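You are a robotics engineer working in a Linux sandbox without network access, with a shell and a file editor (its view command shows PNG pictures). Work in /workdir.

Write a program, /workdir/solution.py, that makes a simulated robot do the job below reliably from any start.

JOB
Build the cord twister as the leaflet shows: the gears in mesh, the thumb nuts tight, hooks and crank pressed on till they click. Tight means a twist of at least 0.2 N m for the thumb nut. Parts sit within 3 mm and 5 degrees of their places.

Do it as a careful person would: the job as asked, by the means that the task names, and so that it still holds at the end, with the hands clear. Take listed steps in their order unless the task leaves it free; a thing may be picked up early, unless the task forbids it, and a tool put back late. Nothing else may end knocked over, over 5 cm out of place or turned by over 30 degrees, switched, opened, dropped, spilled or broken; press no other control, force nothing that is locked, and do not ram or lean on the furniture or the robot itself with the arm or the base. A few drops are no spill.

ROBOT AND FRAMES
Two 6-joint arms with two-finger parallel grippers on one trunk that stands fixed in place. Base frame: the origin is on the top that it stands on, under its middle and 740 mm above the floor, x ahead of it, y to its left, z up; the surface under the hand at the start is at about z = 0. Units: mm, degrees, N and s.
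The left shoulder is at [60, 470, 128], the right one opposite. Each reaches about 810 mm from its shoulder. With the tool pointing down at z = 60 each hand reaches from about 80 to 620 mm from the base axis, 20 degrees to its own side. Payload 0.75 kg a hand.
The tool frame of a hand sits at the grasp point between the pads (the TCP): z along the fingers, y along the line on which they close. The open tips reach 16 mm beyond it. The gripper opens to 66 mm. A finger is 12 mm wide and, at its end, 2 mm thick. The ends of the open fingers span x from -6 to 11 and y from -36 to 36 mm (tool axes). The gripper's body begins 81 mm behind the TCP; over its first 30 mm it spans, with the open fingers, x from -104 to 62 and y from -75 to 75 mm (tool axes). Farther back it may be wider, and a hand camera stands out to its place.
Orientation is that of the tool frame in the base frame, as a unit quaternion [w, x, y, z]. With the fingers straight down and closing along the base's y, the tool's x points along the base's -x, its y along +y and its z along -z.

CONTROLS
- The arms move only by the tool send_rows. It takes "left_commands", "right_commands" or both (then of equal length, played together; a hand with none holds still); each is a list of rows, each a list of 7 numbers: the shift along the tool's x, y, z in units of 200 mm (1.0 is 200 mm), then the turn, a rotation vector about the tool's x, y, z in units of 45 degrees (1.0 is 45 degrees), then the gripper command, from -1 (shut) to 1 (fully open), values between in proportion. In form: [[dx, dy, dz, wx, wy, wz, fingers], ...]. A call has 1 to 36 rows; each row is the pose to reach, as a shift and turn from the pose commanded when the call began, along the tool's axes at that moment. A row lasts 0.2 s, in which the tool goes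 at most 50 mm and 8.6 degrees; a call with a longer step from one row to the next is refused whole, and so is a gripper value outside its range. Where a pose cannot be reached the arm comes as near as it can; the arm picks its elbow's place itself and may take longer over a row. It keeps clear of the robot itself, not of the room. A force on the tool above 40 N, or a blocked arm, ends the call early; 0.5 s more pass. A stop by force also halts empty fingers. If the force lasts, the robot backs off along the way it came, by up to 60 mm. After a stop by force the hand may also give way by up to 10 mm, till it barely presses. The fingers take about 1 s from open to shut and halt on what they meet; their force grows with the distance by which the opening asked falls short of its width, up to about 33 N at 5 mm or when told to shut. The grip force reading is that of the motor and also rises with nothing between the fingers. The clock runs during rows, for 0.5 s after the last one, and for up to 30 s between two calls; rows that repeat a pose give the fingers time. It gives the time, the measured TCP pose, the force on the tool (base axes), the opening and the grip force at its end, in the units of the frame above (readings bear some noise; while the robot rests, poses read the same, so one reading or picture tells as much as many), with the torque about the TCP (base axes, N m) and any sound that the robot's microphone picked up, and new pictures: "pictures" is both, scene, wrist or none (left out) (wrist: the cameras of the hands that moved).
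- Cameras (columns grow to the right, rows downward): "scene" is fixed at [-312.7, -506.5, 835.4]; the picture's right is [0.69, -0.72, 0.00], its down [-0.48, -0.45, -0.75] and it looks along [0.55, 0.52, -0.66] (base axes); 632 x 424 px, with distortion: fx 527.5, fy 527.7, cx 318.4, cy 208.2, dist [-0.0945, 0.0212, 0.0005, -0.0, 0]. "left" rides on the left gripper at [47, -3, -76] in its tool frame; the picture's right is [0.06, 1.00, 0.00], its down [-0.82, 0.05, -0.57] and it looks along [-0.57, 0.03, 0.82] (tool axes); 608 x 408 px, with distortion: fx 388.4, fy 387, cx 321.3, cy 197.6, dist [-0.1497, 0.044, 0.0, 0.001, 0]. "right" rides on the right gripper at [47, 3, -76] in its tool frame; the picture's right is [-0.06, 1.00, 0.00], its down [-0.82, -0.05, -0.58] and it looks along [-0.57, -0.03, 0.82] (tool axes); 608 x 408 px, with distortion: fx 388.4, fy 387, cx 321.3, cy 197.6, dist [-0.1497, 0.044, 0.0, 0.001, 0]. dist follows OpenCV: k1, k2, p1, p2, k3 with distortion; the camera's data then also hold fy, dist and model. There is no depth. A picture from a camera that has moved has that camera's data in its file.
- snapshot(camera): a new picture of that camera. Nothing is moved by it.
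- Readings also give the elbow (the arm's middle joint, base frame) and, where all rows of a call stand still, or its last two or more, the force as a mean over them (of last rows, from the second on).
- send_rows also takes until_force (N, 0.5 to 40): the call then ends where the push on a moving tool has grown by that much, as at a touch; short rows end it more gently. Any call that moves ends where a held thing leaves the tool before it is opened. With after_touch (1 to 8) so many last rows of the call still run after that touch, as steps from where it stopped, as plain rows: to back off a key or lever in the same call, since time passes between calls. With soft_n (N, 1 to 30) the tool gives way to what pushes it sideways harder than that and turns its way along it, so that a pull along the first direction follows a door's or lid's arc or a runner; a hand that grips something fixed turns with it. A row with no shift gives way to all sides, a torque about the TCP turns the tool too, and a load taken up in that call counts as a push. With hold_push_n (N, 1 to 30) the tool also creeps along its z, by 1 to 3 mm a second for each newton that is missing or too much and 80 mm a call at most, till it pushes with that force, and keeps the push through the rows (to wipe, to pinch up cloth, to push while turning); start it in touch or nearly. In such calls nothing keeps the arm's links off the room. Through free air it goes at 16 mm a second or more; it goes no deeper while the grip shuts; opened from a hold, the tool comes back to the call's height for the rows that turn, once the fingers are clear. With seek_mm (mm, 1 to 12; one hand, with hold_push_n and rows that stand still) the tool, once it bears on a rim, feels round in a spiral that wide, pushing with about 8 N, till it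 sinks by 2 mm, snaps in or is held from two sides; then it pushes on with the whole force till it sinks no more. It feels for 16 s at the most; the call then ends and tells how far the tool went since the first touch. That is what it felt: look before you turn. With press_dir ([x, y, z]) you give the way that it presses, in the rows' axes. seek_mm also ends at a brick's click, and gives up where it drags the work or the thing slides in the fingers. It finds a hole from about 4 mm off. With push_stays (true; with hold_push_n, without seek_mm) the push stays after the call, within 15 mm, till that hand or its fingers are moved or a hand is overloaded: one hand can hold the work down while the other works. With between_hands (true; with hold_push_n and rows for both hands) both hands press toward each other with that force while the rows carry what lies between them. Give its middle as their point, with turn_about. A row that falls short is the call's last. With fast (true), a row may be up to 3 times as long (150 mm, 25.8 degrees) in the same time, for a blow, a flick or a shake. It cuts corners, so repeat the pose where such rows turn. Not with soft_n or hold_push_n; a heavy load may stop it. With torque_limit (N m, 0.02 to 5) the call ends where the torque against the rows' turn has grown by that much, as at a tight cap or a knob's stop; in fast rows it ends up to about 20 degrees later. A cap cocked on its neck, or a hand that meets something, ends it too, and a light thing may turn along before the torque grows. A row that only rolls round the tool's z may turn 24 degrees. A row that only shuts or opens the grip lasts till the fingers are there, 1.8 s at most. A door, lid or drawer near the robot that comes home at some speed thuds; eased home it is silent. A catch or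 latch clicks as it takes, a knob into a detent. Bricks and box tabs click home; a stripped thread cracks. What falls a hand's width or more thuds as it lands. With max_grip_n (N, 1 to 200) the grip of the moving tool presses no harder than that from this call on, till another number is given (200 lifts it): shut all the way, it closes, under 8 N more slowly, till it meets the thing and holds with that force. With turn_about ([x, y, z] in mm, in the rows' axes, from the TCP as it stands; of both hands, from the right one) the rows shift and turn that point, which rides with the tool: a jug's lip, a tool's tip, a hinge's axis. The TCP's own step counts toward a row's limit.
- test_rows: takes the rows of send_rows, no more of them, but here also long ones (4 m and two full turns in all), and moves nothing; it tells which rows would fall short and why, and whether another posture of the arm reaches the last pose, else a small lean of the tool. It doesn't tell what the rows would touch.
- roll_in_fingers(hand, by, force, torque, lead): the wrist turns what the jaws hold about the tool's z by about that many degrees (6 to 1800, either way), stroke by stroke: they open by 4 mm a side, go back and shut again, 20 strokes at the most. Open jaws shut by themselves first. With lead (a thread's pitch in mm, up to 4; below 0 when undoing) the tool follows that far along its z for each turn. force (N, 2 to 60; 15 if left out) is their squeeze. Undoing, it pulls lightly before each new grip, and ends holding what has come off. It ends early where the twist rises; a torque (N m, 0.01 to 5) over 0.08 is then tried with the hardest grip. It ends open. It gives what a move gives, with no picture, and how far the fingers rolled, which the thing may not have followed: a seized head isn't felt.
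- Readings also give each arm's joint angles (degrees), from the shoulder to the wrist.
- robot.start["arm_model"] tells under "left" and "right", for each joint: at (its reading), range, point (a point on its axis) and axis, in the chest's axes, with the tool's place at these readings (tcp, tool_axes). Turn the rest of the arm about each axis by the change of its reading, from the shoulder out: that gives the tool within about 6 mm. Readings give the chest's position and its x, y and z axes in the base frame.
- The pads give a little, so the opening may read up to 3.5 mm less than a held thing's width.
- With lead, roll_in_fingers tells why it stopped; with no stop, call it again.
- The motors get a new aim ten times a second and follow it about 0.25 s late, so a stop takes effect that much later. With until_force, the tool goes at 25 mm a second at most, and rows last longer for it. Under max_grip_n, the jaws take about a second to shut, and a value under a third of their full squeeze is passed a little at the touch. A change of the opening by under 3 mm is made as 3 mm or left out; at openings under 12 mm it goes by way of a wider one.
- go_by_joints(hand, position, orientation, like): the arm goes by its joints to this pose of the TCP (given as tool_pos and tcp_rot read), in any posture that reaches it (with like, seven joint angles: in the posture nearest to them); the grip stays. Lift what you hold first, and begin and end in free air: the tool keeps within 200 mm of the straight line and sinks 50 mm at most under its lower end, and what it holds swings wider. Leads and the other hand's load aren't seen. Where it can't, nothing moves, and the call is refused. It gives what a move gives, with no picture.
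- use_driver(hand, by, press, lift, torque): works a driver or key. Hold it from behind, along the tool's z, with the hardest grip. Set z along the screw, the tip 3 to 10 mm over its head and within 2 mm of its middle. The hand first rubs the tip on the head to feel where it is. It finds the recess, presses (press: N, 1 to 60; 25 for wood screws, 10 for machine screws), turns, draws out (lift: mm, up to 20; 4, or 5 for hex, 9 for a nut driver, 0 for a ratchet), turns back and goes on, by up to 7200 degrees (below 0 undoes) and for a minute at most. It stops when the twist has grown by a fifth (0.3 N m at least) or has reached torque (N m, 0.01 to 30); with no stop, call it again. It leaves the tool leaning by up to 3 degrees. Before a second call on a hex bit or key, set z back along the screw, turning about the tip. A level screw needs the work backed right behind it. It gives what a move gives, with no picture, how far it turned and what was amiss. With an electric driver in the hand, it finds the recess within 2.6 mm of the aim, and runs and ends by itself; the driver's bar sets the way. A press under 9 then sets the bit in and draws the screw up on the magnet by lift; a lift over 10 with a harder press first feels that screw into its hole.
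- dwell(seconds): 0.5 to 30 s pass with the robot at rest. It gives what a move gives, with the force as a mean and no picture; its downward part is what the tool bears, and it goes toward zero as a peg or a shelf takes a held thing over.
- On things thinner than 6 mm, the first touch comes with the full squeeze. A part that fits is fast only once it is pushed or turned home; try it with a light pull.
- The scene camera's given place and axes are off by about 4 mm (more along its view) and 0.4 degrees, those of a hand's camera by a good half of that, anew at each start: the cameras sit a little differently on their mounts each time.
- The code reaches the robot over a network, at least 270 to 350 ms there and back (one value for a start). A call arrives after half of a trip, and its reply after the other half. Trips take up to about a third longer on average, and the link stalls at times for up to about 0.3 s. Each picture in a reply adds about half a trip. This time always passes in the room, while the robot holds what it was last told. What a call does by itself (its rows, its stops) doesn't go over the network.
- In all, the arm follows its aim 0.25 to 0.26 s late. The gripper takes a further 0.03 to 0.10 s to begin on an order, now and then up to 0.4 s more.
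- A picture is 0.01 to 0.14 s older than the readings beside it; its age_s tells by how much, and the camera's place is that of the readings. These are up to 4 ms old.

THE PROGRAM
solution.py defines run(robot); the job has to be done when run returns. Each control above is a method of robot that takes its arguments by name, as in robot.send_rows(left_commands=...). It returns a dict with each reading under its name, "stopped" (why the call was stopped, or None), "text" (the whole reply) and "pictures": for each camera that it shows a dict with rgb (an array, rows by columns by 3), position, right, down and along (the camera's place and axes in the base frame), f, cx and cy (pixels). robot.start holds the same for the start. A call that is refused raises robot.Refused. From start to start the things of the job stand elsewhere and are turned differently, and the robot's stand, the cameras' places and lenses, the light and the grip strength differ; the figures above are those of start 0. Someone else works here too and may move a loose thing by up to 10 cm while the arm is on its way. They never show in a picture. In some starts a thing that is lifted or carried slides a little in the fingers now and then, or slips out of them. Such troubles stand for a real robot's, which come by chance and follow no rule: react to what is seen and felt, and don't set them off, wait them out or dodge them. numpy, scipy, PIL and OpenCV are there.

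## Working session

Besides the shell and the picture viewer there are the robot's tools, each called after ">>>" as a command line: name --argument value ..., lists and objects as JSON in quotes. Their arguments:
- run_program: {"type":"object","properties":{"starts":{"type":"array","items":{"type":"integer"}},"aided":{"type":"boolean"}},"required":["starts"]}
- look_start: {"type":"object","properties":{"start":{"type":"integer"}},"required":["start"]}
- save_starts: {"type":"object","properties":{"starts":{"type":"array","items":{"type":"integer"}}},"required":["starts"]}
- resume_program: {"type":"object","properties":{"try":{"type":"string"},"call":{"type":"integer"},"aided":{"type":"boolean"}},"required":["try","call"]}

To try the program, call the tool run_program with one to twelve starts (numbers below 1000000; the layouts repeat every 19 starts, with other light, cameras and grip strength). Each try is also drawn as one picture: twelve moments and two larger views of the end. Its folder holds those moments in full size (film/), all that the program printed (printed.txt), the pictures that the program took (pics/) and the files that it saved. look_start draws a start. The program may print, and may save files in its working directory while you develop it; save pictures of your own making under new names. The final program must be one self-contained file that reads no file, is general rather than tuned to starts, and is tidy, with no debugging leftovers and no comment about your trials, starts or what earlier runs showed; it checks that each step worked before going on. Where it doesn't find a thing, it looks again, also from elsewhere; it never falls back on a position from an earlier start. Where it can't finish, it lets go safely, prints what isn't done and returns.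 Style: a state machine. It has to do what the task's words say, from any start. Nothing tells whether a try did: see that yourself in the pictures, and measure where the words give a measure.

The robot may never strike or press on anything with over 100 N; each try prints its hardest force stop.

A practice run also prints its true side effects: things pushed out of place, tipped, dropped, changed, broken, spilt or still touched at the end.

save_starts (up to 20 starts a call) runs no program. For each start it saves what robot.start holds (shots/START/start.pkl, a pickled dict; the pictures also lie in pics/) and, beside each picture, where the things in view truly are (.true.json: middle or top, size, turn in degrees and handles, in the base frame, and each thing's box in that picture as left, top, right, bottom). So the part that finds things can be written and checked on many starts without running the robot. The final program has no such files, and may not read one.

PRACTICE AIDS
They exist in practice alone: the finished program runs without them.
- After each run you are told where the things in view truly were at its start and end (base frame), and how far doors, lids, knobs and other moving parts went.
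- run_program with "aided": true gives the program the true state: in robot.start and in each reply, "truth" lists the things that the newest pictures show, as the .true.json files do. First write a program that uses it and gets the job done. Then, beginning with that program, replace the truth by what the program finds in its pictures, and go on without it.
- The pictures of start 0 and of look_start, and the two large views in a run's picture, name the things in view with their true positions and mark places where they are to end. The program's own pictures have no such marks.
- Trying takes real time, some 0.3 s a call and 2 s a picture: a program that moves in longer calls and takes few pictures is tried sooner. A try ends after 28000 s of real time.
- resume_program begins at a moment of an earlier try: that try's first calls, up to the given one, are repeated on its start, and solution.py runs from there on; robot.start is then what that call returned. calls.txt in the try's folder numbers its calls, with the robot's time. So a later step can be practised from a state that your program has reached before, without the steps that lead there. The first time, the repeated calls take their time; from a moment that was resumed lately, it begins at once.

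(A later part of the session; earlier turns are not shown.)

```bash
cd /workdir; ls; wc -l src/*.py dev/*.py; cat build.py; cat src/a_geometry.py src/b_vision.py
```

```text
__pycache__
build.py
core.py
dev
devlib.py
dv.py
pics
runs
shots
solution.py
src
start0
tmp
vis0.py
  128 src/a_geometry.py
  300 src/b_vision.py
   78 src/c_shapes.py
  200 src/d_arm.py
  213 src/e_things.py
  134 src/f_plan.py
  384 src/g_job.py
  115 dev/devhead.py
    2 dev/e2.py
   14 dev/e3.py
   32 dev/e4.py
   25 dev/e5.py
   25 dev/e6.py
   52 dev/exp1.py
 1702 total
import sys,glob
parts=sorted(glob.glob('/workdir/src/[a-z]_*.py'))
txt='\n'.join(open(p).read().rstrip('\n')+'\n' for p in parts)
open('/workdir/core.py','w').write(txt)
if len(sys.argv)>1:
    tail='' if sys.argv[1]=='final' else '\n\n'+open('/workdir/dev/devhead.py').read()+'\n'+open(sys.argv[1]).read()
    open('/workdir/solution.py','w').write(txt+tail)
import collections
import itertools

import cv2
import numpy as np
from scipy.spatial.transform import Rotation

cv2.setNumThreads(1)

# ---------------------------------------------------------------------------
# Frames and arm kinematics (mm, degrees)
# ---------------------------------------------------------------------------

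X, Y, Z = np.eye(3)
DOWN = np.diag([-1.0, 1.0, -1.0])
SHOULDER = {"left": np.array([60.0, 470.0, 128.0]), "right": np.array([60.0, -470.0, 128.0])}
UPPER_ARM, FOREARM, HAND = np.array([60.0, 0.0, 300.0]), 300.0, 200.0
JOINT_LOW = np.array([-170.0, -100.0, 16.0, -165.0, 18.0, -168.0])
JOINT_HIGH = np.array([170.0, 67.0, 174.0, 165.0, 122.0, 168.0])


def turn(vector):
    """Rotation matrix of a rotation vector in degrees."""
    return cv2.Rodrigues(np.radians(np.asarray(vector, float)))[0]


def turn_of(matrix):
    return np.degrees(Rotation.from_matrix(matrix[:3, :3]).as_rotvec())


def frame(place=(0, 0, 0), rotation=None):
    pose = np.eye(4)
    pose[:3, 3] = place
    if rotation is not None:
        pose[:3, :3] = rotation
    return pose


def flat(place, yaw=0.0):
    return frame(place, turn(Z * yaw))


def inv(pose):
    return frame(-pose[:3, :3].T @ pose[:3, 3], pose[:3, :3].T)


def apply(pose, points):
    return np.asarray(points, float) @ pose[:3, :3].T + pose[:3, 3]


def shifted(pose, by):
    return frame(pose[:3, 3] + by, pose[:3, :3])


def nudged(pose, step):
    """The pose shifted by step[:3] and turned about its own origin by step[3:], in outer axes."""
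    return frame(pose[:3, 3] + step[:3], turn(step[3:]) @ pose[:3, :3])


def step_between(old, new):
    return np.r_[new[:3, 3] - old[:3, 3], turn_of(new[:3, :3] @ old[:3, :3].T)]


def wrap(angle, period=360.0):
    return (angle + period / 2) % period - period / 2


def heading(vector):
    return np.degrees(np.arctan2(vector[1], vector[0]))


def towards(angle):
    return np.array([np.cos(np.radians(angle)), np.sin(np.radians(angle)), 0.0])


def norm(vector):
    return np.linalg.norm(vector, axis=-1)


def unit(vector):
    return vector / (norm(vector)[..., None] + 1e-12)


def tilt_of(pose):
    return np.degrees(np.arccos(np.clip(pose[2, 2], -1, 1)))


def hand_turn(yaw, pitch=0.0):
    """Fingers down with the camera looking towards yaw; a positive pitch lowers the camera's side."""
    return turn(Z * yaw) @ turn(-Y * pitch) @ DOWN


def chain(side, joints):
    """Tool pose, and a point on each joint's axis with that axis."""
    waist = turn(Z * joints[0])
    upper = waist @ turn(Y * joints[1])
    fore = upper @ turn(Y * joints[2])
    roll = fore @ turn(Z * joints[3])
    tool = roll @ turn(Y * joints[4]) @ turn(Z * joints[5])
    elbow = SHOULDER[side] + upper @ UPPER_ARM
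    wrist = elbow + fore[:, 2] * FOREARM
    points = np.array([SHOULDER[side], SHOULDER[side], elbow, wrist, wrist, wrist])
    axes = np.array([Z, waist[:, 1], waist[:, 1], fore[:, 2], roll[:, 1], tool[:, 2]])
    return frame(wrist + tool[:, 2] * HAND, tool), points, axes


def forward(side, joints):
    return chain(side, joints)[0]


def inverse(side, pose):
    """Elbow-up joint angles of a tool pose, or None where the arm is too short."""
    wrist = pose[:3, 3] - pose[:3, 2] * HAND - SHOULDER[side]
    span, upper = norm(wrist), norm(UPPER_ARM)
    if not 30 < span < upper + FOREARM - 0.5:
        return None
    slope = np.degrees(np.arctan2(norm(wrist[:2]), wrist[2]))
    rise = np.degrees(np.arccos((upper ** 2 + span ** 2 - FOREARM ** 2) / (2 * upper * span)))
    drop = np.degrees(np.arccos((FOREARM ** 2 + span ** 2 - upper ** 2) / (2 * FOREARM * span)))
    shoulder = slope - rise - np.degrees(np.arctan2(UPPER_ARM[0], UPPER_ARM[2]))
    rest = (turn(Z * heading(wrist)) @ turn(Y * (slope + drop))).T @ pose[:3, :3]
    return np.array([heading(wrist), shoulder, slope + drop - shoulder, heading(rest[:, 2]), tilt_of(rest),
                     heading([-rest[2, 0], rest[2, 1]])])


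def within_limits(joints):
    return joints is not None and bool(np.all((joints > JOINT_LOW) & (joints < JOINT_HIGH)))


# ---------------------------------------------------------------------------
# Pictures, and fitting the outline of a known shape to them
# ---------------------------------------------------------------------------


class View:
    """One picture with its lens and the pose of its camera."""

    def __init__(self, picture, camera, fingers=()):
        self.image = cv2.GaussianBlur(picture["rgb"].astype(np.float32), (0, 0), 0.6)
        self.focal = np.array([picture["f"], picture.get("fy", picture["f"])], float)
        self.centre = np.array([picture["cx"], picture["cy"]], float)
        self.dist = np.array(picture.get("dist", np.zeros(5)), float)
        self.camera, self.cache = camera, {}
        self.hidden = np.zeros(self.image.shape[:2], np.uint8)
        for corners in fingers:
            cv2.fillConvexPoly(self.hidden, cv2.convexHull(np.int32(self.pixels(corners))), 1)

    @property
    def eye(self):
        return self.camera[:3, 3]

    def pixels(self, points):
        seen = (np.asarray(points, float) - self.eye) @ self.camera[:3, :3]
        depth = np.maximum(seen[..., 2], 1.0)
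        x, y = seen[..., 0] / depth, seen[..., 1] / depth
        k1, k2, p1, p2, k3 = self.dist
        r = np.minimum(x * x + y * y, 1.5)
        gain = 1 + r * (k1 + r * (k2 + r * k3))
        x, y = np.clip(x, -30, 30), np.clip(y, -30, 30)
        bent = [x * gain + 2 * p1 * x * y + p2 * (r + 2 * x * x), y * gain + p1 * (r + 2 * y * y) + 2 * p2 * x * y]
        return np.stack(bent, -1) * self.focal + self.centre

    def rays(self, pixels):
        pixels = np.asarray(pixels, float)
        lens = np.array([[self.focal[0], 0, self.centre[0]], [0, self.focal[1], self.centre[1]], [0, 0, 1]])
        plain = cv2.undistortPoints(pixels.reshape(-1, 1, 2), lens, self.dist)[:, 0]
        return (np.c_[plain, np.ones(len(plain))] @ self.camera[:3, :3].T).reshape(pixels.shape[:-1] + (3,))

    def at_height(self, pixels, z):
        ray = self.rays(pixels)
        return self.eye + ray * (z - self.eye[2]) / np.minimum(ray[..., 2:], -1e-3)

    def inside(self, pixels, margin=2):
        rows, columns = self.hidden.shape
        u, v = pixels[..., 0], pixels[..., 1]
        return (u > margin) & (u < columns - 1 - margin) & (v > margin) & (v < rows - 1 - margin)

    def lookup(self, table, pixels):
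        rows, columns = self.hidden.shape
        return table[np.clip(np.round(pixels[..., 1]).astype(int), 0, rows - 1),
                     np.clip(np.round(pixels[..., 0]).astype(int), 0, columns - 1)]

    def clear(self, pixels):
        return self.inside(pixels) & (self.lookup(self.hidden, pixels) == 0)

    def covered(self, solids):
        """Mask of where these solids are seen."""
        mask = np.zeros_like(self.hidden)
        for solid in solids:
            ahead = solid.corners[(solid.corners - self.eye) @ self.camera[:3, 2] > 20]
            if len(ahead):
                cv2.fillConvexPoly(mask, cv2.convexHull(np.int32(np.clip(self.pixels(ahead), -5000, 5000))), 1)
        return mask > 0

    def colours(self, pixels, image=None):
        grid = np.float32(pixels if pixels.ndim == 3 else pixels[None])
        found = cv2.remap(self.image if image is None else image, grid[..., 0], grid[..., 1], cv2.INTER_LINEAR,
                          borderMode=cv2.BORDER_REPLICATE)
        return found if pixels.ndim == 3 else found[0]


def level(colour):
    return (colour[..., 0] + colour[..., 1] + colour[..., 2]) / 3 + 20


def yellowness(colour):
    return ((colour[..., 0] + colour[..., 1]) / 2 - colour[..., 2]) / level(colour)


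def redness(colour):
    return (colour[..., 0] - colour[..., 1]) / level(colour)


def greenness(colour):
    return (colour[..., 1] - colour[..., 0]) / level(colour)


def blueness(colour):
    return (colour[..., 2] - colour[..., 0]) / level(colour)


def lightness(colour):
    return np.log(level(colour))


def darkness(colour):
    return -lightness(colour)


# For each paint: what falls when its outline is crossed outwards (None: any change), and by how much at least.
PAINTS = {"green": (greenness, 0.07), "yellow": (yellowness, 0.12), "red": (redness, 0.12),
          "black": (darkness, 0.16), "white": (None, 0.035), "steel": (None, 0.05), "glass": (blueness, 0.035),
          "wood": (yellowness, 0.08), "finger": (darkness, 0.25)}


class Solid:
    """A convex piece of a thing. Its outline is measured in pictures if it has a paint."""

    def __init__(self, corners, paint=None, weight=1.0, hides=True):
        self.corners, self.paint, self.weight, self.hides = np.asarray(corners, float), paint, weight, hides

    def moved(self, pose, weight=1.0):
        return Solid(apply(pose, self.corners), self.paint, self.weight * weight, self.hides)


def ring(radius, z, count=32, at=(0, 0)):
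    angle = np.arange(count) * 2 * np.pi / count
    return np.c_[at[0] + radius * np.cos(angle), at[1] + radius * np.sin(angle), np.full(count, float(z))]


def drum(paint, *rings, at=(0, 0), **options):
    """A round convex piece through rings of (radius, height)."""
    return Solid(np.vstack([ring(radius, z, at=at) for radius, z in rings]), paint, **options)


def block(paint, xs, ys, zs, **options):
    return Solid([(x, y, z) for x in xs for y in ys for z in zs], paint, **options)


def outline(view, solids, pose, others=(), spacing=3.0):
    """Points on the visible outline of a thing: place in its frame, outward direction in the picture, paint, weight."""
    placed = [solid.moved(pose) for solid in solids] + list(others)
    hulls = []
    tops = np.full(view.hidden.shape, -1e3, np.float32)
    paints = np.full(view.hidden.shape, -1, np.int8)
    names = list(PAINTS)
    for solid in placed:
        pixels = view.pixels(solid.corners)
        order = cv2.convexHull(np.float32(pixels), returnPoints=False)[:, 0]
        hulls.append((order, pixels[order]))
    for index in np.argsort([solid.corners[:, 2].max() for solid in placed]):
        solid = placed[index]
        if solid.hides:
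            polygon = np.int32(np.round(np.clip(hulls[index][1], -3000, 3000) * 16))
            cv2.fillConvexPoly(tops, polygon, float(solid.corners[:, 2].max()), shift=4)
            cv2.fillConvexPoly(paints, polygon, names.index(solid.paint) if solid.paint else 99, shift=4)
    found = []
    for solid, (order, polygon) in zip(solids, hulls):
        if not solid.paint or not solid.weight:
            continue
        ends = solid.corners[np.r_[order, order[0]]]
        run = np.r_[0, np.cumsum(norm(np.roll(polygon, -1, 0) - polygon))]
        marks = np.arange(spacing / 2, run[-1], max(spacing, run[-1] / 260))
        edge = np.searchsorted(run, marks, "right") - 1
        share = (marks - run[edge]) / (run[edge + 1] - run[edge])
        along = ends[edge + 1] - ends[edge]
        found.append(np.c_[ends[edge] + along * share[:, None], unit(along),
                           np.tile([names.index(solid.paint), solid.weight, solid.hides], (len(edge), 1))])
    found = np.vstack(found)
    points = apply(pose, found[:, :3])
    pixels = view.pixels(points)
    along = unit(view.pixels(points + 0.05 * found[:, 3:6] @ pose[:3, :3].T) - pixels)
    normals = np.c_[along[:, 1], -along[:, 0]]
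    outer, inner = pixels + 2.0 * normals, pixels - 1.5 * normals
    keep = view.clear(pixels + 3 * normals) & view.clear(pixels - 3 * normals)
    keep &= (view.lookup(tops, outer) < points[:, 2] + 0.5) & (view.lookup(paints, outer) != found[:, 6])
    keep &= np.where(found[:, 8] > 0, view.lookup(paints, inner) == found[:, 6],
                     view.lookup(tops, inner) < points[:, 2] + 0.5)
    return found[keep, :3], normals[keep], found[keep, 6].astype(int), found[keep, 7]


def find_edges(view, pixels, normals, paints, reach):
    """Offset of the best edge along each normal, and whether there is one."""
    steps = np.arange(-reach - 3, reach + 3.01, 0.5)
    lines = pixels[:, None] + normals[:, None] * steps[None, :, None]
    colours = view.colours(lines)
    fall = np.zeros((len(pixels), len(steps) - 12))
    for index, (measure, least) in enumerate(PAINTS.values()):
        mine = paints == index
        if not mine.any():
            continue
        before, after = colours[mine, 3:-9], colours[mine, 9:-3]
        if measure is None:
            fall[mine] = norm(before - after) / (0.87 * (level(before) + level(after))) / least
        else:
            fall[mine] = (measure(before) - measure(after)) / least
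    fall *= view.clear(lines[:, 3:-9]) & view.clear(lines[:, 9:-3])
    best = (fall * (1 - 0.4 * (steps[6:-6] / reach) ** 2)).argmax(1)
    rows = np.arange(len(pixels))
    window = colours[rows[:, None], best[:, None] + np.arange(13)]
    change = window[:, 1:4].mean(1) - window[:, 9:12].mean(1)
    slope = np.maximum((-np.diff(window, axis=1) * change[:, None]).sum(-1), 0) ** 2
    slope *= np.exp(-0.5 * ((np.arange(12) - 5.5) / 5) ** 2)
    fine = (slope * (np.arange(12) - 5.5) / 2).sum(1) / (slope.sum(1) + 1e-9)
    return steps[best + 6] + fine, fall[rows, best] > 1


class Fit:
    """The pose of a thing that best explains the edges in some views.

    spread is the doubt about the guess, as six figures (shift and turn) or as a covariance, in the axes and about
    the origin of the guess. support is the share of the expected outline that lies on an edge.
    """

    def __init__(self, views, solids, guess, spread, reaches=(10, 6, 3, 2), others=()):
        spread = np.asarray(spread, float)
        prior = np.diag(1 / spread ** 2) if spread.ndim == 1 else np.linalg.inv(spread)
        self.pose, self.step, self.support, self.count = guess, np.zeros(6), 0.0, 0
        self.evidence, self.doubt = np.zeros((6, 6)), np.linalg.inv(prior)
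        for reach in reaches:
            edges, expected = [], 0.0
            for view in views:
                points, normals, paints, weights = outline(view, solids, self.pose, others)
                if len(points):
                    pixels = view.pixels(apply(self.pose, points))
                    offsets, good = find_edges(view, pixels, normals, paints, reach)
                    found = pixels + normals * offsets[:, None]
                    edges.append((view, points[good], normals[good], found[good], weights[good]))
                    expected += weights.sum()
            if sum(len(edge[1]) for edge in edges) < 6:
                self.support, self.count = 0.0, 0
                return
            weights = np.concatenate([edge[4] for edge in edges])
            for attempt in range(4):
                misses = self._misses(edges, guess, self.step)
                if attempt == 0:
                    slopes = np.array([self._misses(edges, guess, self.step + 0.01 * axis) - misses
                                       for axis in np.eye(6)]).T / 0.01
                trust = weights / (1 + (misses / max(0.6, reach / (2 + attempt))) ** 2) ** 2
                self.evidence = slopes.T @ (slopes * trust[:, None])
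                self.step -= np.linalg.solve(self.evidence + prior, slopes.T @ (trust * misses) + prior @ self.step)
            self.pose = guess @ frame(self.step[:3], turn(self.step[3:]))
            near = abs(self._misses(edges, guess, self.step)) < 1.0
            self.support, self.count = weights[near].sum() / expected, int(near.sum())
        self.doubt = np.linalg.inv(self.evidence + prior)

    @staticmethod
    def _misses(edges, guess, step):
        pose = guess @ frame(step[:3], turn(step[3:]))
        return np.concatenate([((view.pixels(apply(pose, points)) - found) * normals).sum(1)
                               for view, points, normals, found, _ in edges])



def scan(views, solids, poses, reach, others=()):
    """The one of some poses whose outline lies best on edges when it is slid up to reach mm over the table."""
    steps = np.linspace(-reach, reach, 2 * int(min(reach / 0.8, 12)) + 1)
    shifts = np.stack(np.meshgrid(steps, steps, [0.0]), -1).reshape(-1, 3)
    best, best_score = poses[0], -1.0
    for pose in poses:
        score, expected = np.zeros(len(shifts)), 4.0
        for view in views:
            points, normals, paints, weights = outline(view, solids, pose, others)
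            every = slice(None, None, 1 + len(points) // 100)
            points, normals, paints, weights = apply(pose, points[every]), normals[every], paints[every], weights[every]
            pixels = view.pixels(points)
            slides = [view.pixels(points + axis) - pixels for axis in (X, Y)]
            pixels = pixels + shifts[:, None, :1] * slides[0] + shifts[:, None, 1:2] * slides[1]
            for index in np.unique(paints):
                mine = paints == index
                slope = view.colours(pixels[:, mine], paint_slopes(view, index))
                fall = -(slope * normals[mine]).sum(-1)
                fall = abs(fall) if list(PAINTS.values())[index][0] is None else np.maximum(fall, 0)
                score += (fall / (fall + 1.5) * (fall / (norm(slope) + 1e-6)) ** 2) @ weights[mine]
            expected += weights.sum()
        if score.max() / expected > best_score:
            best, best_score = shifted(pose, shifts[score.argmax()]), score.max() / expected
    return best, best_score


def paint_slopes(view, index):
    if index not in view.cache:
        measure, least = list(PAINTS.values())[index]
        values = cv2.GaussianBlur((measure or lightness)(view.image) / least, (0, 0), 0.8)
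        slopes = np.dstack([cv2.Sobel(values, cv2.CV_32F, 1, 0), cv2.Sobel(values, cv2.CV_32F, 0, 1)]) / 2
        slopes[cv2.dilate(view.hidden, np.ones((5, 5))) > 0] = 0
        slopes[[0, -1]] = slopes[:, [0, -1]] = 0
        view.cache[index] = slopes
    return view.cache[index]


def tint(view, name):
    """Mask of one of the kit's colours, or of fine grey detail."""
    if name not in view.cache:
        image, shown = view.image, view.hidden == 0
        gold, red, light = (image[..., 1] - image[..., 2]) / level(image), redness(image), lightness(image)
        grey = cv2.erode(np.uint8((abs(red) < 0.13) & (abs(gold) < 0.15) & shown), np.ones((3, 3))) > 0
        dark = (light < np.percentile(light[shown], 75) - 0.7) & (abs(red) < 0.2) & (gold < 0.15)
        slope = np.hypot(cv2.Sobel(light, cv2.CV_32F, 1, 0), cv2.Sobel(light, cv2.CV_32F, 0, 1)) / 8
        wood = (red > 0.14) & (red < 0.5) & (gold > 0.1) & (gold < 0.42)
        disc = cv2.getStructuringElement(cv2.MORPH_ELLIPSE, (41, 41))
        shaded = cv2.morphologyEx(cv2.blur(light, (3, 3)), cv2.MORPH_BLACKHAT, disc) > 0.2
        on_wood = cv2.morphologyEx(np.uint8(wood), cv2.MORPH_CLOSE, disc) > 0
        masks = {"yellow": (gold > 0.36) & (red > -0.05) & (red < 0.5), "red": red > 0.55, "wood": wood, "dark": dark,
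                 "green": (red < -0.15) & (gold > 0.02), "busy": grey & ~dark & (slope > 0.025),
                 "steel": grey & ~dark & ((slope > 0.025) | shaded | on_wood), "rough": (slope > 0.025) | dark}
        view.cache.update({key: mask & shown for key, mask in masks.items()})
    return view.cache[name]
```

```bash
cd /workdir; cat src/c_shapes.py src/d_arm.py
```

```text
# ---------------------------------------------------------------------------
# Shapes of the kit and of the hand. A part's origin is the middle of its bore's mouth, z runs up the bore.
# ---------------------------------------------------------------------------

PLATE_TOP, WASHER_TOP, PIN_TOP, POST_TOP = 11.0, 13.0, 23.0, 57.3
COVER_FOOT, COVER_TOP, SHAFT_SHOULDER, SHAFT_TOP = 36.0, 41.0, 45.0, 55.0
MIDDLE_PIN, CRANK_PIN = np.array([25.0, 0.0]), np.array([-35.3, 0.0])
SMALL_PINS = [MIDDLE_PIN + 45.3 * towards(angle)[:2] for angle in (0, 120, -120)]
POSTS = [np.array([-87.7, 0.0]), np.array([57.7, 51.9]), np.array([57.7, -51.9])]
PAD_X, TIP_Z = 2.8, 16.2


def gear(paint, teeth, root, tip, hub, shaft):
    middle = (root + tip) / 2
    tooth = [(radius, side * width, z) for radius, width in ((root - 0.5, 1.8), (middle, 1.6), (tip, 0.7))
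             for side in (-1, 1) for z in (0.2, 6.4)] + [(root - 0.5, 0, 7.8), (tip - 0.6, 0, 7.6)]
    solids = [Solid(apply(flat((0, 0, 0), k * 360 / teeth), tooth), paint) for k in range(teeth)]
    solids.append(drum(paint, (root, 0.2), (root, 7.6)))
    solids.append(drum("steel" if paint == "white" else paint, (hub, 8), (hub, 21), (hub - 0.8, 21.8)))
    if shaft:
        solids.append(drum("steel", (4.7, 22), (4.7, 31.5), weight=0.4))
        solids.append(drum("steel", (3.5, 32), (3.5, 40.3), (2.2, 42)))
    return solids


def wire(path):
    """A bent steel wire in the plane y = 0, through points (x, z)."""
    bead = 1.25 * unit(np.array([(x, y, z) for x in (-1, 0, 1) for y in (-1, 0, 1) for z in (-1, 0, 1) if x or y or z]))
    return [Solid(np.vstack([bead + (x, 0, z) for x, z in ends]), "steel", weight=0.5) for ends in zip(path, path[1:])]


HOOK_BODY = [drum("steel", (8, 0), (8, 15.3), (5.1, 18.3))] + wire([(0, 18.3), (0, 24.6)])
HOOK_LOOP = wire([(0, 32.6) + 8.1 * towards(angle)[:2] for angle in range(-90, 211, 30)])
SHAPES = {
    "middle gear": gear("white", 24, 27.1, 32.0, 11.9, False),
    "crank gear": gear("red", 24, 27.1, 32.0, 11.9, True),
    "small gear": gear("yellow", 12, 12.0, 17.0, 9.9, True),
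    "sleeve": [drum("black", (8, 0.2), (8, 24.8))],
    "cover": [block("glass", (-127, 63), (-66, 66), (0, 5), hides=False), drum("black", (9.9, 5), (9.9, 24), (9, 25))],
    "nut": [drum("yellow", (12.8, 2.2), (12.8, 13))],
    "hook": HOOK_BODY + HOOK_LOOP,
    "crank": [drum("black", (9, 0), (9, 17.2)), block("black", (-8.6, 37.3), (-6.5, 6.5), (17.2, 22.2)),
              drum("red", (5.7, 22.2), (7.8, 24.3), (7.8, 44), (5.7, 46.1), at=(29.9, 0))],
    "peg board": [block("wood", (-100, 100), (-30, 30), (0, 8)), drum("wood", (4, 8), (4, 25), at=(79, 20.5))]
    + [drum("wood", (3.2, 8), (3.2, 20), at=(x, -7.5)) for x in (-77.5, -26, 25.5, 77.5)],
    "roll": [drum("wood", (18, 0), (18, 76), (6, 85)), drum("wood", (5, 85), (5, 97))],
}
PLATE = Solid([(x * (104.7 - inset), y * (69.7 - inset), z) for x in (-1, 1) for y in (-1, 1)
               for inset, z in ((0, PLATE_TOP - 1.4), (1.4, PLATE_TOP))], "green")
BASE = [PLATE, block("green", (-104.7, 104.7), (-69.7, 69.7), (0, PLATE_TOP - 1.4), weight=0)]
for pin in [MIDDLE_PIN, CRANK_PIN, *SMALL_PINS]:
    BASE.append(drum("yellow", (8, PLATE_TOP), (8, WASHER_TOP), at=pin))
    BASE.append(drum("steel", (2.8, WASHER_TOP), (2.8, PIN_TOP - 1), (1.8, PIN_TOP), at=pin, weight=0.3))
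for post in POSTS:
    BASE.append(drum(None, (3, PLATE_TOP), (3, 43), at=post))
    BASE.append(drum("steel", (3, 43), (3, POST_TOP - 1.2), (2, POST_TOP - 0.2), at=post, weight=0.5))

# The leaflet's origin is the middle of its foot; it leans back along x, and two green prints give it away.
LEAFLET_FACE = frame(rotation=turn(Y * 30))
LEAFLET = [block(None, (x - 12, x + 10), (y - 8, y + 113), (0, min(265, 15 + 1.73 * (x + 12))))
           for x in range(0, 170, 12) for y in range(-210, 210, 105)]
LEAFLET_PRINTS = [np.array([(-73, 16), (-176, 16), (-176, 85), (-73, 85)]), np.array([(83, 40), (-9, 18), (-32, 60), (60, 82)])]
ROBOT = [drum(None, (52, 0), (52, 50)), drum(None, (36, 0), (36, 400))]
for shoulder in SHOULDER.values():
    ROBOT += [drum(None, (116, 0), (116, 22), at=shoulder), drum(None, (62, 0), (62, 170), at=shoulder)]

FINGER = np.array([(-1.9, 0, TIP_Z), (8.1, 0, TIP_Z), (8.1, 1.75, TIP_Z), (-16, 2.35, -41.3), (20.1, 25, -41.3),
                   (-16, 25, -41.3)])
FINGER_SHADOW = np.array([(-2.6, -0.6, TIP_Z + 0.5), (8.8, -0.6, TIP_Z + 0.5), (8.8, 2.6, TIP_Z + 0.5),
                          (-24, 2.6, -70), (21.5, 26, -41.3), (24, 34, -55), (-24, 70, -70), (4, 70, -25)])


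def pair(points, gap):
    """The same points on both fingers, in the tool frame."""
    one = points + (0, gap / 2, 0)
    return [one, one * (1, -1, 1)]


# ---------------------------------------------------------------------------
# An arm. Its poses are true poses: readings corrected by a model of its errors that is learnt from the base.
# ---------------------------------------------------------------------------

WIDE, SHUT = 66.0, 0.0
# Six joint offsets, the give of five joints under load (degrees per N m), and the seat of the fingers.
ERRORS_EXPECTED = np.r_[np.zeros(6), 0.05, 0.05, 0.3, 0.1, 0.0, np.zeros(6)]
ERRORS_SPREAD = np.array([1.5, 1, 1, 2, 2, 2.5, 0.06, 0.12, 0.4, 0.3, 0.1, 0.4, 0.3, 0.6, 0.15, 0.15, 0.1])
SIGHTING_NOISE = np.diag([0.2, 0.2, 0.2, 0.06, 0.06, 0.06]) ** 2


class Trouble(Exception):
    """A step did not go as planned."""


def weight_torques(side, joints):
    tool, points, axes = chain(side, joints)
    masses = [((points[1] + points[2]) / 2, 0.8), ((points[2] + points[3]) / 2, 0.7), (apply(tool, (-15, 0, -120)), 0.7)]
    torques = np.zeros(6)
    for joint in range(1, 6):
        for place, mass in masses[min(joint - 1, 2):]:
            lever = place - points[joint]
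            torques[joint] += (axes[joint, 1] * lever[0] - axes[joint, 0] * lever[1]) * mass * 9.81e-3
    return torques


def joint_errors(side, joints, errors):
    return errors[:6] + np.r_[0, errors[6:11]] * weight_torques(side, joints)


def true_pose(side, joints, errors):
    return forward(side, joints + joint_errors(side, joints, errors)) @ frame(errors[11:14], turn(errors[14:]))


def camera_of(picture):
    left, _, right = np.linalg.svd(np.array([picture["right"], picture["down"], picture["along"]]).T)
    return frame(picture["position"], left @ right)


def eased(count):
    share = np.arange(1, count + 1) / count
    return share - 0.6 * np.sin(2 * np.pi * share) / (2 * np.pi)


class Arm:
    def __init__(self, robot, side):
        self.robot, self.side = robot, side
        self.errors, self.slack, self.opening = ERRORS_EXPECTED.copy(), np.zeros(6), WIDE
        self.read(robot.start)
        picture = robot.start["pictures"][side]
        self.mount = inv(forward(side, self.joints)) @ camera_of(picture)
        fingers = [Solid(corners, "finger") for corners in pair(FINGER, self.gap)]
        fit = Fit([View(picture, self.mount)], fingers, np.eye(4), (3, 3, 3, 0.25, 0.25, 0.25), (16, 10, 6, 3, 2))
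        if fit.support > 0.4:
            self.mount = inv(fit.pose) @ self.mount

    def read(self, reply):
        w, x, y, z = reply[self.side + "_tcp_rot"]
        self.reply, self.gap = reply, reply[self.side + "_finger_gap"]
        self.joints = inverse(self.side, frame(reply[self.side + "_tool_pos"], Rotation.from_quat([x, y, z, w]).as_matrix()))
        return reply

    @property
    def pose(self):
        return true_pose(self.side, self.joints, self.errors)

    def solve(self, pose):
        """The joint readings at which the tool truly has this pose, or None."""
        joints = inverse(self.side, pose @ inv(frame(self.errors[11:14], turn(self.errors[14:]))))
        return None if joints is None else joints - joint_errors(self.side, joints, self.errors)

    def reaches(self, pose):
        return within_limits(self.solve(pose))

    def look(self):
        if self.side not in (self.reply.get("pictures") or {}):
            self.reply = dict(self.reply, pictures=self.robot.snapshot(camera=self.side)["pictures"])
        return Shot(self, self.reply["pictures"][self.side])

    def line(self, goal, start=None, pace=25.0):
        """Joint readings along a straight line, about pace mm a row."""
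        start = self.pose if start is None else start
        step = step_between(start, goal)
        count = int(np.ceil(max(norm(step[:3]) / pace, norm(step[3:]) / 4.0, 0.5)))
        return [self.solve(nudged(start, step * share)) for share in eased(count)]

    def swing(self, start, goal, pace=25.0):
        """Joint readings along an even turn of all joints."""
        poses = [forward(self.side, start + (goal - start) * share) for share in np.linspace(0, 1, 9)]
        steps = np.array([step_between(*ends) for ends in zip(poses, poses[1:])])
        count = int(np.ceil(8 * max(norm(steps[:, :3]).max() / pace, norm(steps[:, 3:]).max() / (0.17 * pace), 0.1)))
        return [start + (goal - start) * share for share in eased(count)]

    def friction(self, joints):
        """How far each joint rests off its command: by the arm's weight, and to either side of that by friction."""
        load = weight_torques(self.side, joints)[1]
        return np.array([0, -0.19 * load, -0.3, 0, 0, 0]), np.array([0.33, 0.1 + 0.085 * abs(load), 0.4, 0.07, 0.07, 0.24])

    def follow(self, path, picture=False, pressing=False, **options):
        """Move through joint readings, leading each joint by the slack that its friction takes up."""
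        if any(joints is None for joints in path):
            raise Trouble("out of reach")
        sag, band = self.friction(self.joints)
        last, aims = self.joints, [self.joints + sag + self.slack]
        for joints in (*path, path[-1]):
            sag, band = self.friction(joints)
            moves = abs(joints - last) > 0.03
            self.slack = np.where(moves, np.sign(joints - last) * band, np.clip(self.slack, -band, band))
            last = np.where(moves, joints, last)
            aim = last + sag + self.slack
            step = step_between(forward(self.side, aims[-1]), forward(self.side, aim))
            aims += list(np.linspace(aims[-1], aim, 2 + int(max(norm(step[:3]) / 46, norm(step[3:]) / 7.8)))[1:])
        poses = [forward(self.side, aim) for aim in aims]
        while len(poses) > 1:
            origin, rows = inv(poses[0]), []
            while len(poses) > 1 and len(rows) < 36 and not (rows and norm(np.array(rows[-1][3:6])) > 3.5):
                poses.pop(0)
                rows.append(self.row(origin @ poses[0]))
            self.send(rows, picture and len(poses) == 1, **options)
            if self.reply["stopped"]:
                self.slack = np.zeros(6)
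                raise Trouble(f"the {self.side} arm was stopped: {self.reply['stopped']}")
        if pressing:
            self.slack = self.slack + last - self.joints

    def row(self, change):
        return [float(value) for value in (*change[:3, 3] / 200, *turn_of(change) / 45, self.opening / 33 - 1)]

    def send(self, rows, picture=False, **options):
        if picture:
            options["pictures"] = "wrist"
        return self.read(self.robot.send_rows(**{self.side + "_commands": rows}, **options))

    def go(self, goal, pace=25.0, **options):
        self.follow(self.line(goal, pace=pace), **options)

    def settle(self, goal, within=0.7, tries=4):
        """Correct the tool's place sideways with the wrist alone, whose joints have next to no friction."""
        for _ in range(tries):
            tool, points, axes = chain(self.side, self.joints)
            miss = step_between(self.pose, goal)[[0, 1, 5]]
            if norm(miss[:2]) < within and abs(miss[2]) < within / 2:
                break
            slopes = np.c_[np.radians(np.cross(axes[3:], tool[:3, 3] - points[3:]))[:, :2], axes[3:, 2]].T
            self.follow([self.joints + np.r_[0, 0, 0, np.clip(np.linalg.lstsq(slopes, miss, rcond=0.02)[0], -2, 2)]])

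    def roll(self, angle, step=23.0, picture=False, **options):
        """Turn the last joint alone."""
        turns = np.linspace(0, angle, 2 + int(abs(angle) / step))[1:]
        rest = self.row(np.eye(4))
        self.send([[*rest[:5], float(part) / 45, rest[6]] for part in (*turns, turns[-1])], picture, **options)
        self.slack[5] = np.sign(angle) * self.friction(self.joints)[1][5]
        if self.reply["stopped"]:
            self.slack = np.zeros(6)

    def grip(self, opening, picture=False, **options):
        self.opening = opening
        self.send([self.row(np.eye(4))] * 2, picture, **options)


class Shot(View):
    """A hand camera's picture, with the arm's state at that moment."""

    def __init__(self, arm, picture):
        self.arm, self.joints, self.tool = arm, arm.joints, arm.pose
        super().__init__(picture, self.tool @ arm.mount, [apply(self.tool, side) for side in pair(FINGER_SHADOW, arm.gap)])

    def refresh(self):
        self.tool = true_pose(self.arm.side, self.joints, self.arm.errors)
        self.camera = self.tool @ self.arm.mount


def calibrate(arms, sightings, base):
    """Fit the arms' errors and the base's place to sightings (shot, fit) of the base; returns the base's pose."""
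    size = len(ERRORS_SPREAD)
    expected = np.r_[np.tile(ERRORS_EXPECTED, len(arms)), base[:2, 3], heading(base[:, 0])]
    spread = np.r_[np.tile(ERRORS_SPREAD, len(arms)), 50, 50, 10]
    seen = []
    for shot, base_in_tool, evidence in sightings:
        noise = np.linalg.inv(evidence + 1e-3 * np.eye(6)) + SIGHTING_NOISE
        seen.append((arms.index(shot.arm), shot.joints, base_in_tool, np.linalg.cholesky(np.linalg.inv(noise)).T))

    def misses(values):
        back, found = inv(flat((*values[-3:-1], 0), values[-1])), []
        for index, joints, base_in_tool, scale in seen:
            miss = back @ true_pose(arms[index].side, joints, values[index * size:][:size]) @ base_in_tool
            found.append(scale @ np.r_[miss[:3, 3], turn_of(miss)])
        return np.array(found)

    values = expected.copy()
    for attempt in range(6):
        now = misses(values)
        trust = 1 / np.sqrt(1 + (norm(now)[:, None] / (3 + 300 / 5 ** attempt)) ** 2)
        slopes = np.array([((misses(values + 0.01 * step) - now) * trust).ravel() for step in np.diag(spread)]).T / 0.01
        pull = slopes.T @ (now * trust).ravel() + (values - expected) / spread
        values = values - spread * np.linalg.solve(slopes.T @ slopes + np.eye(len(values)), pull)
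    for index, arm in enumerate(arms):
        arm.errors = values[index * size:][:size]
    return flat((*values[-3:-1], 0), values[-1])
```

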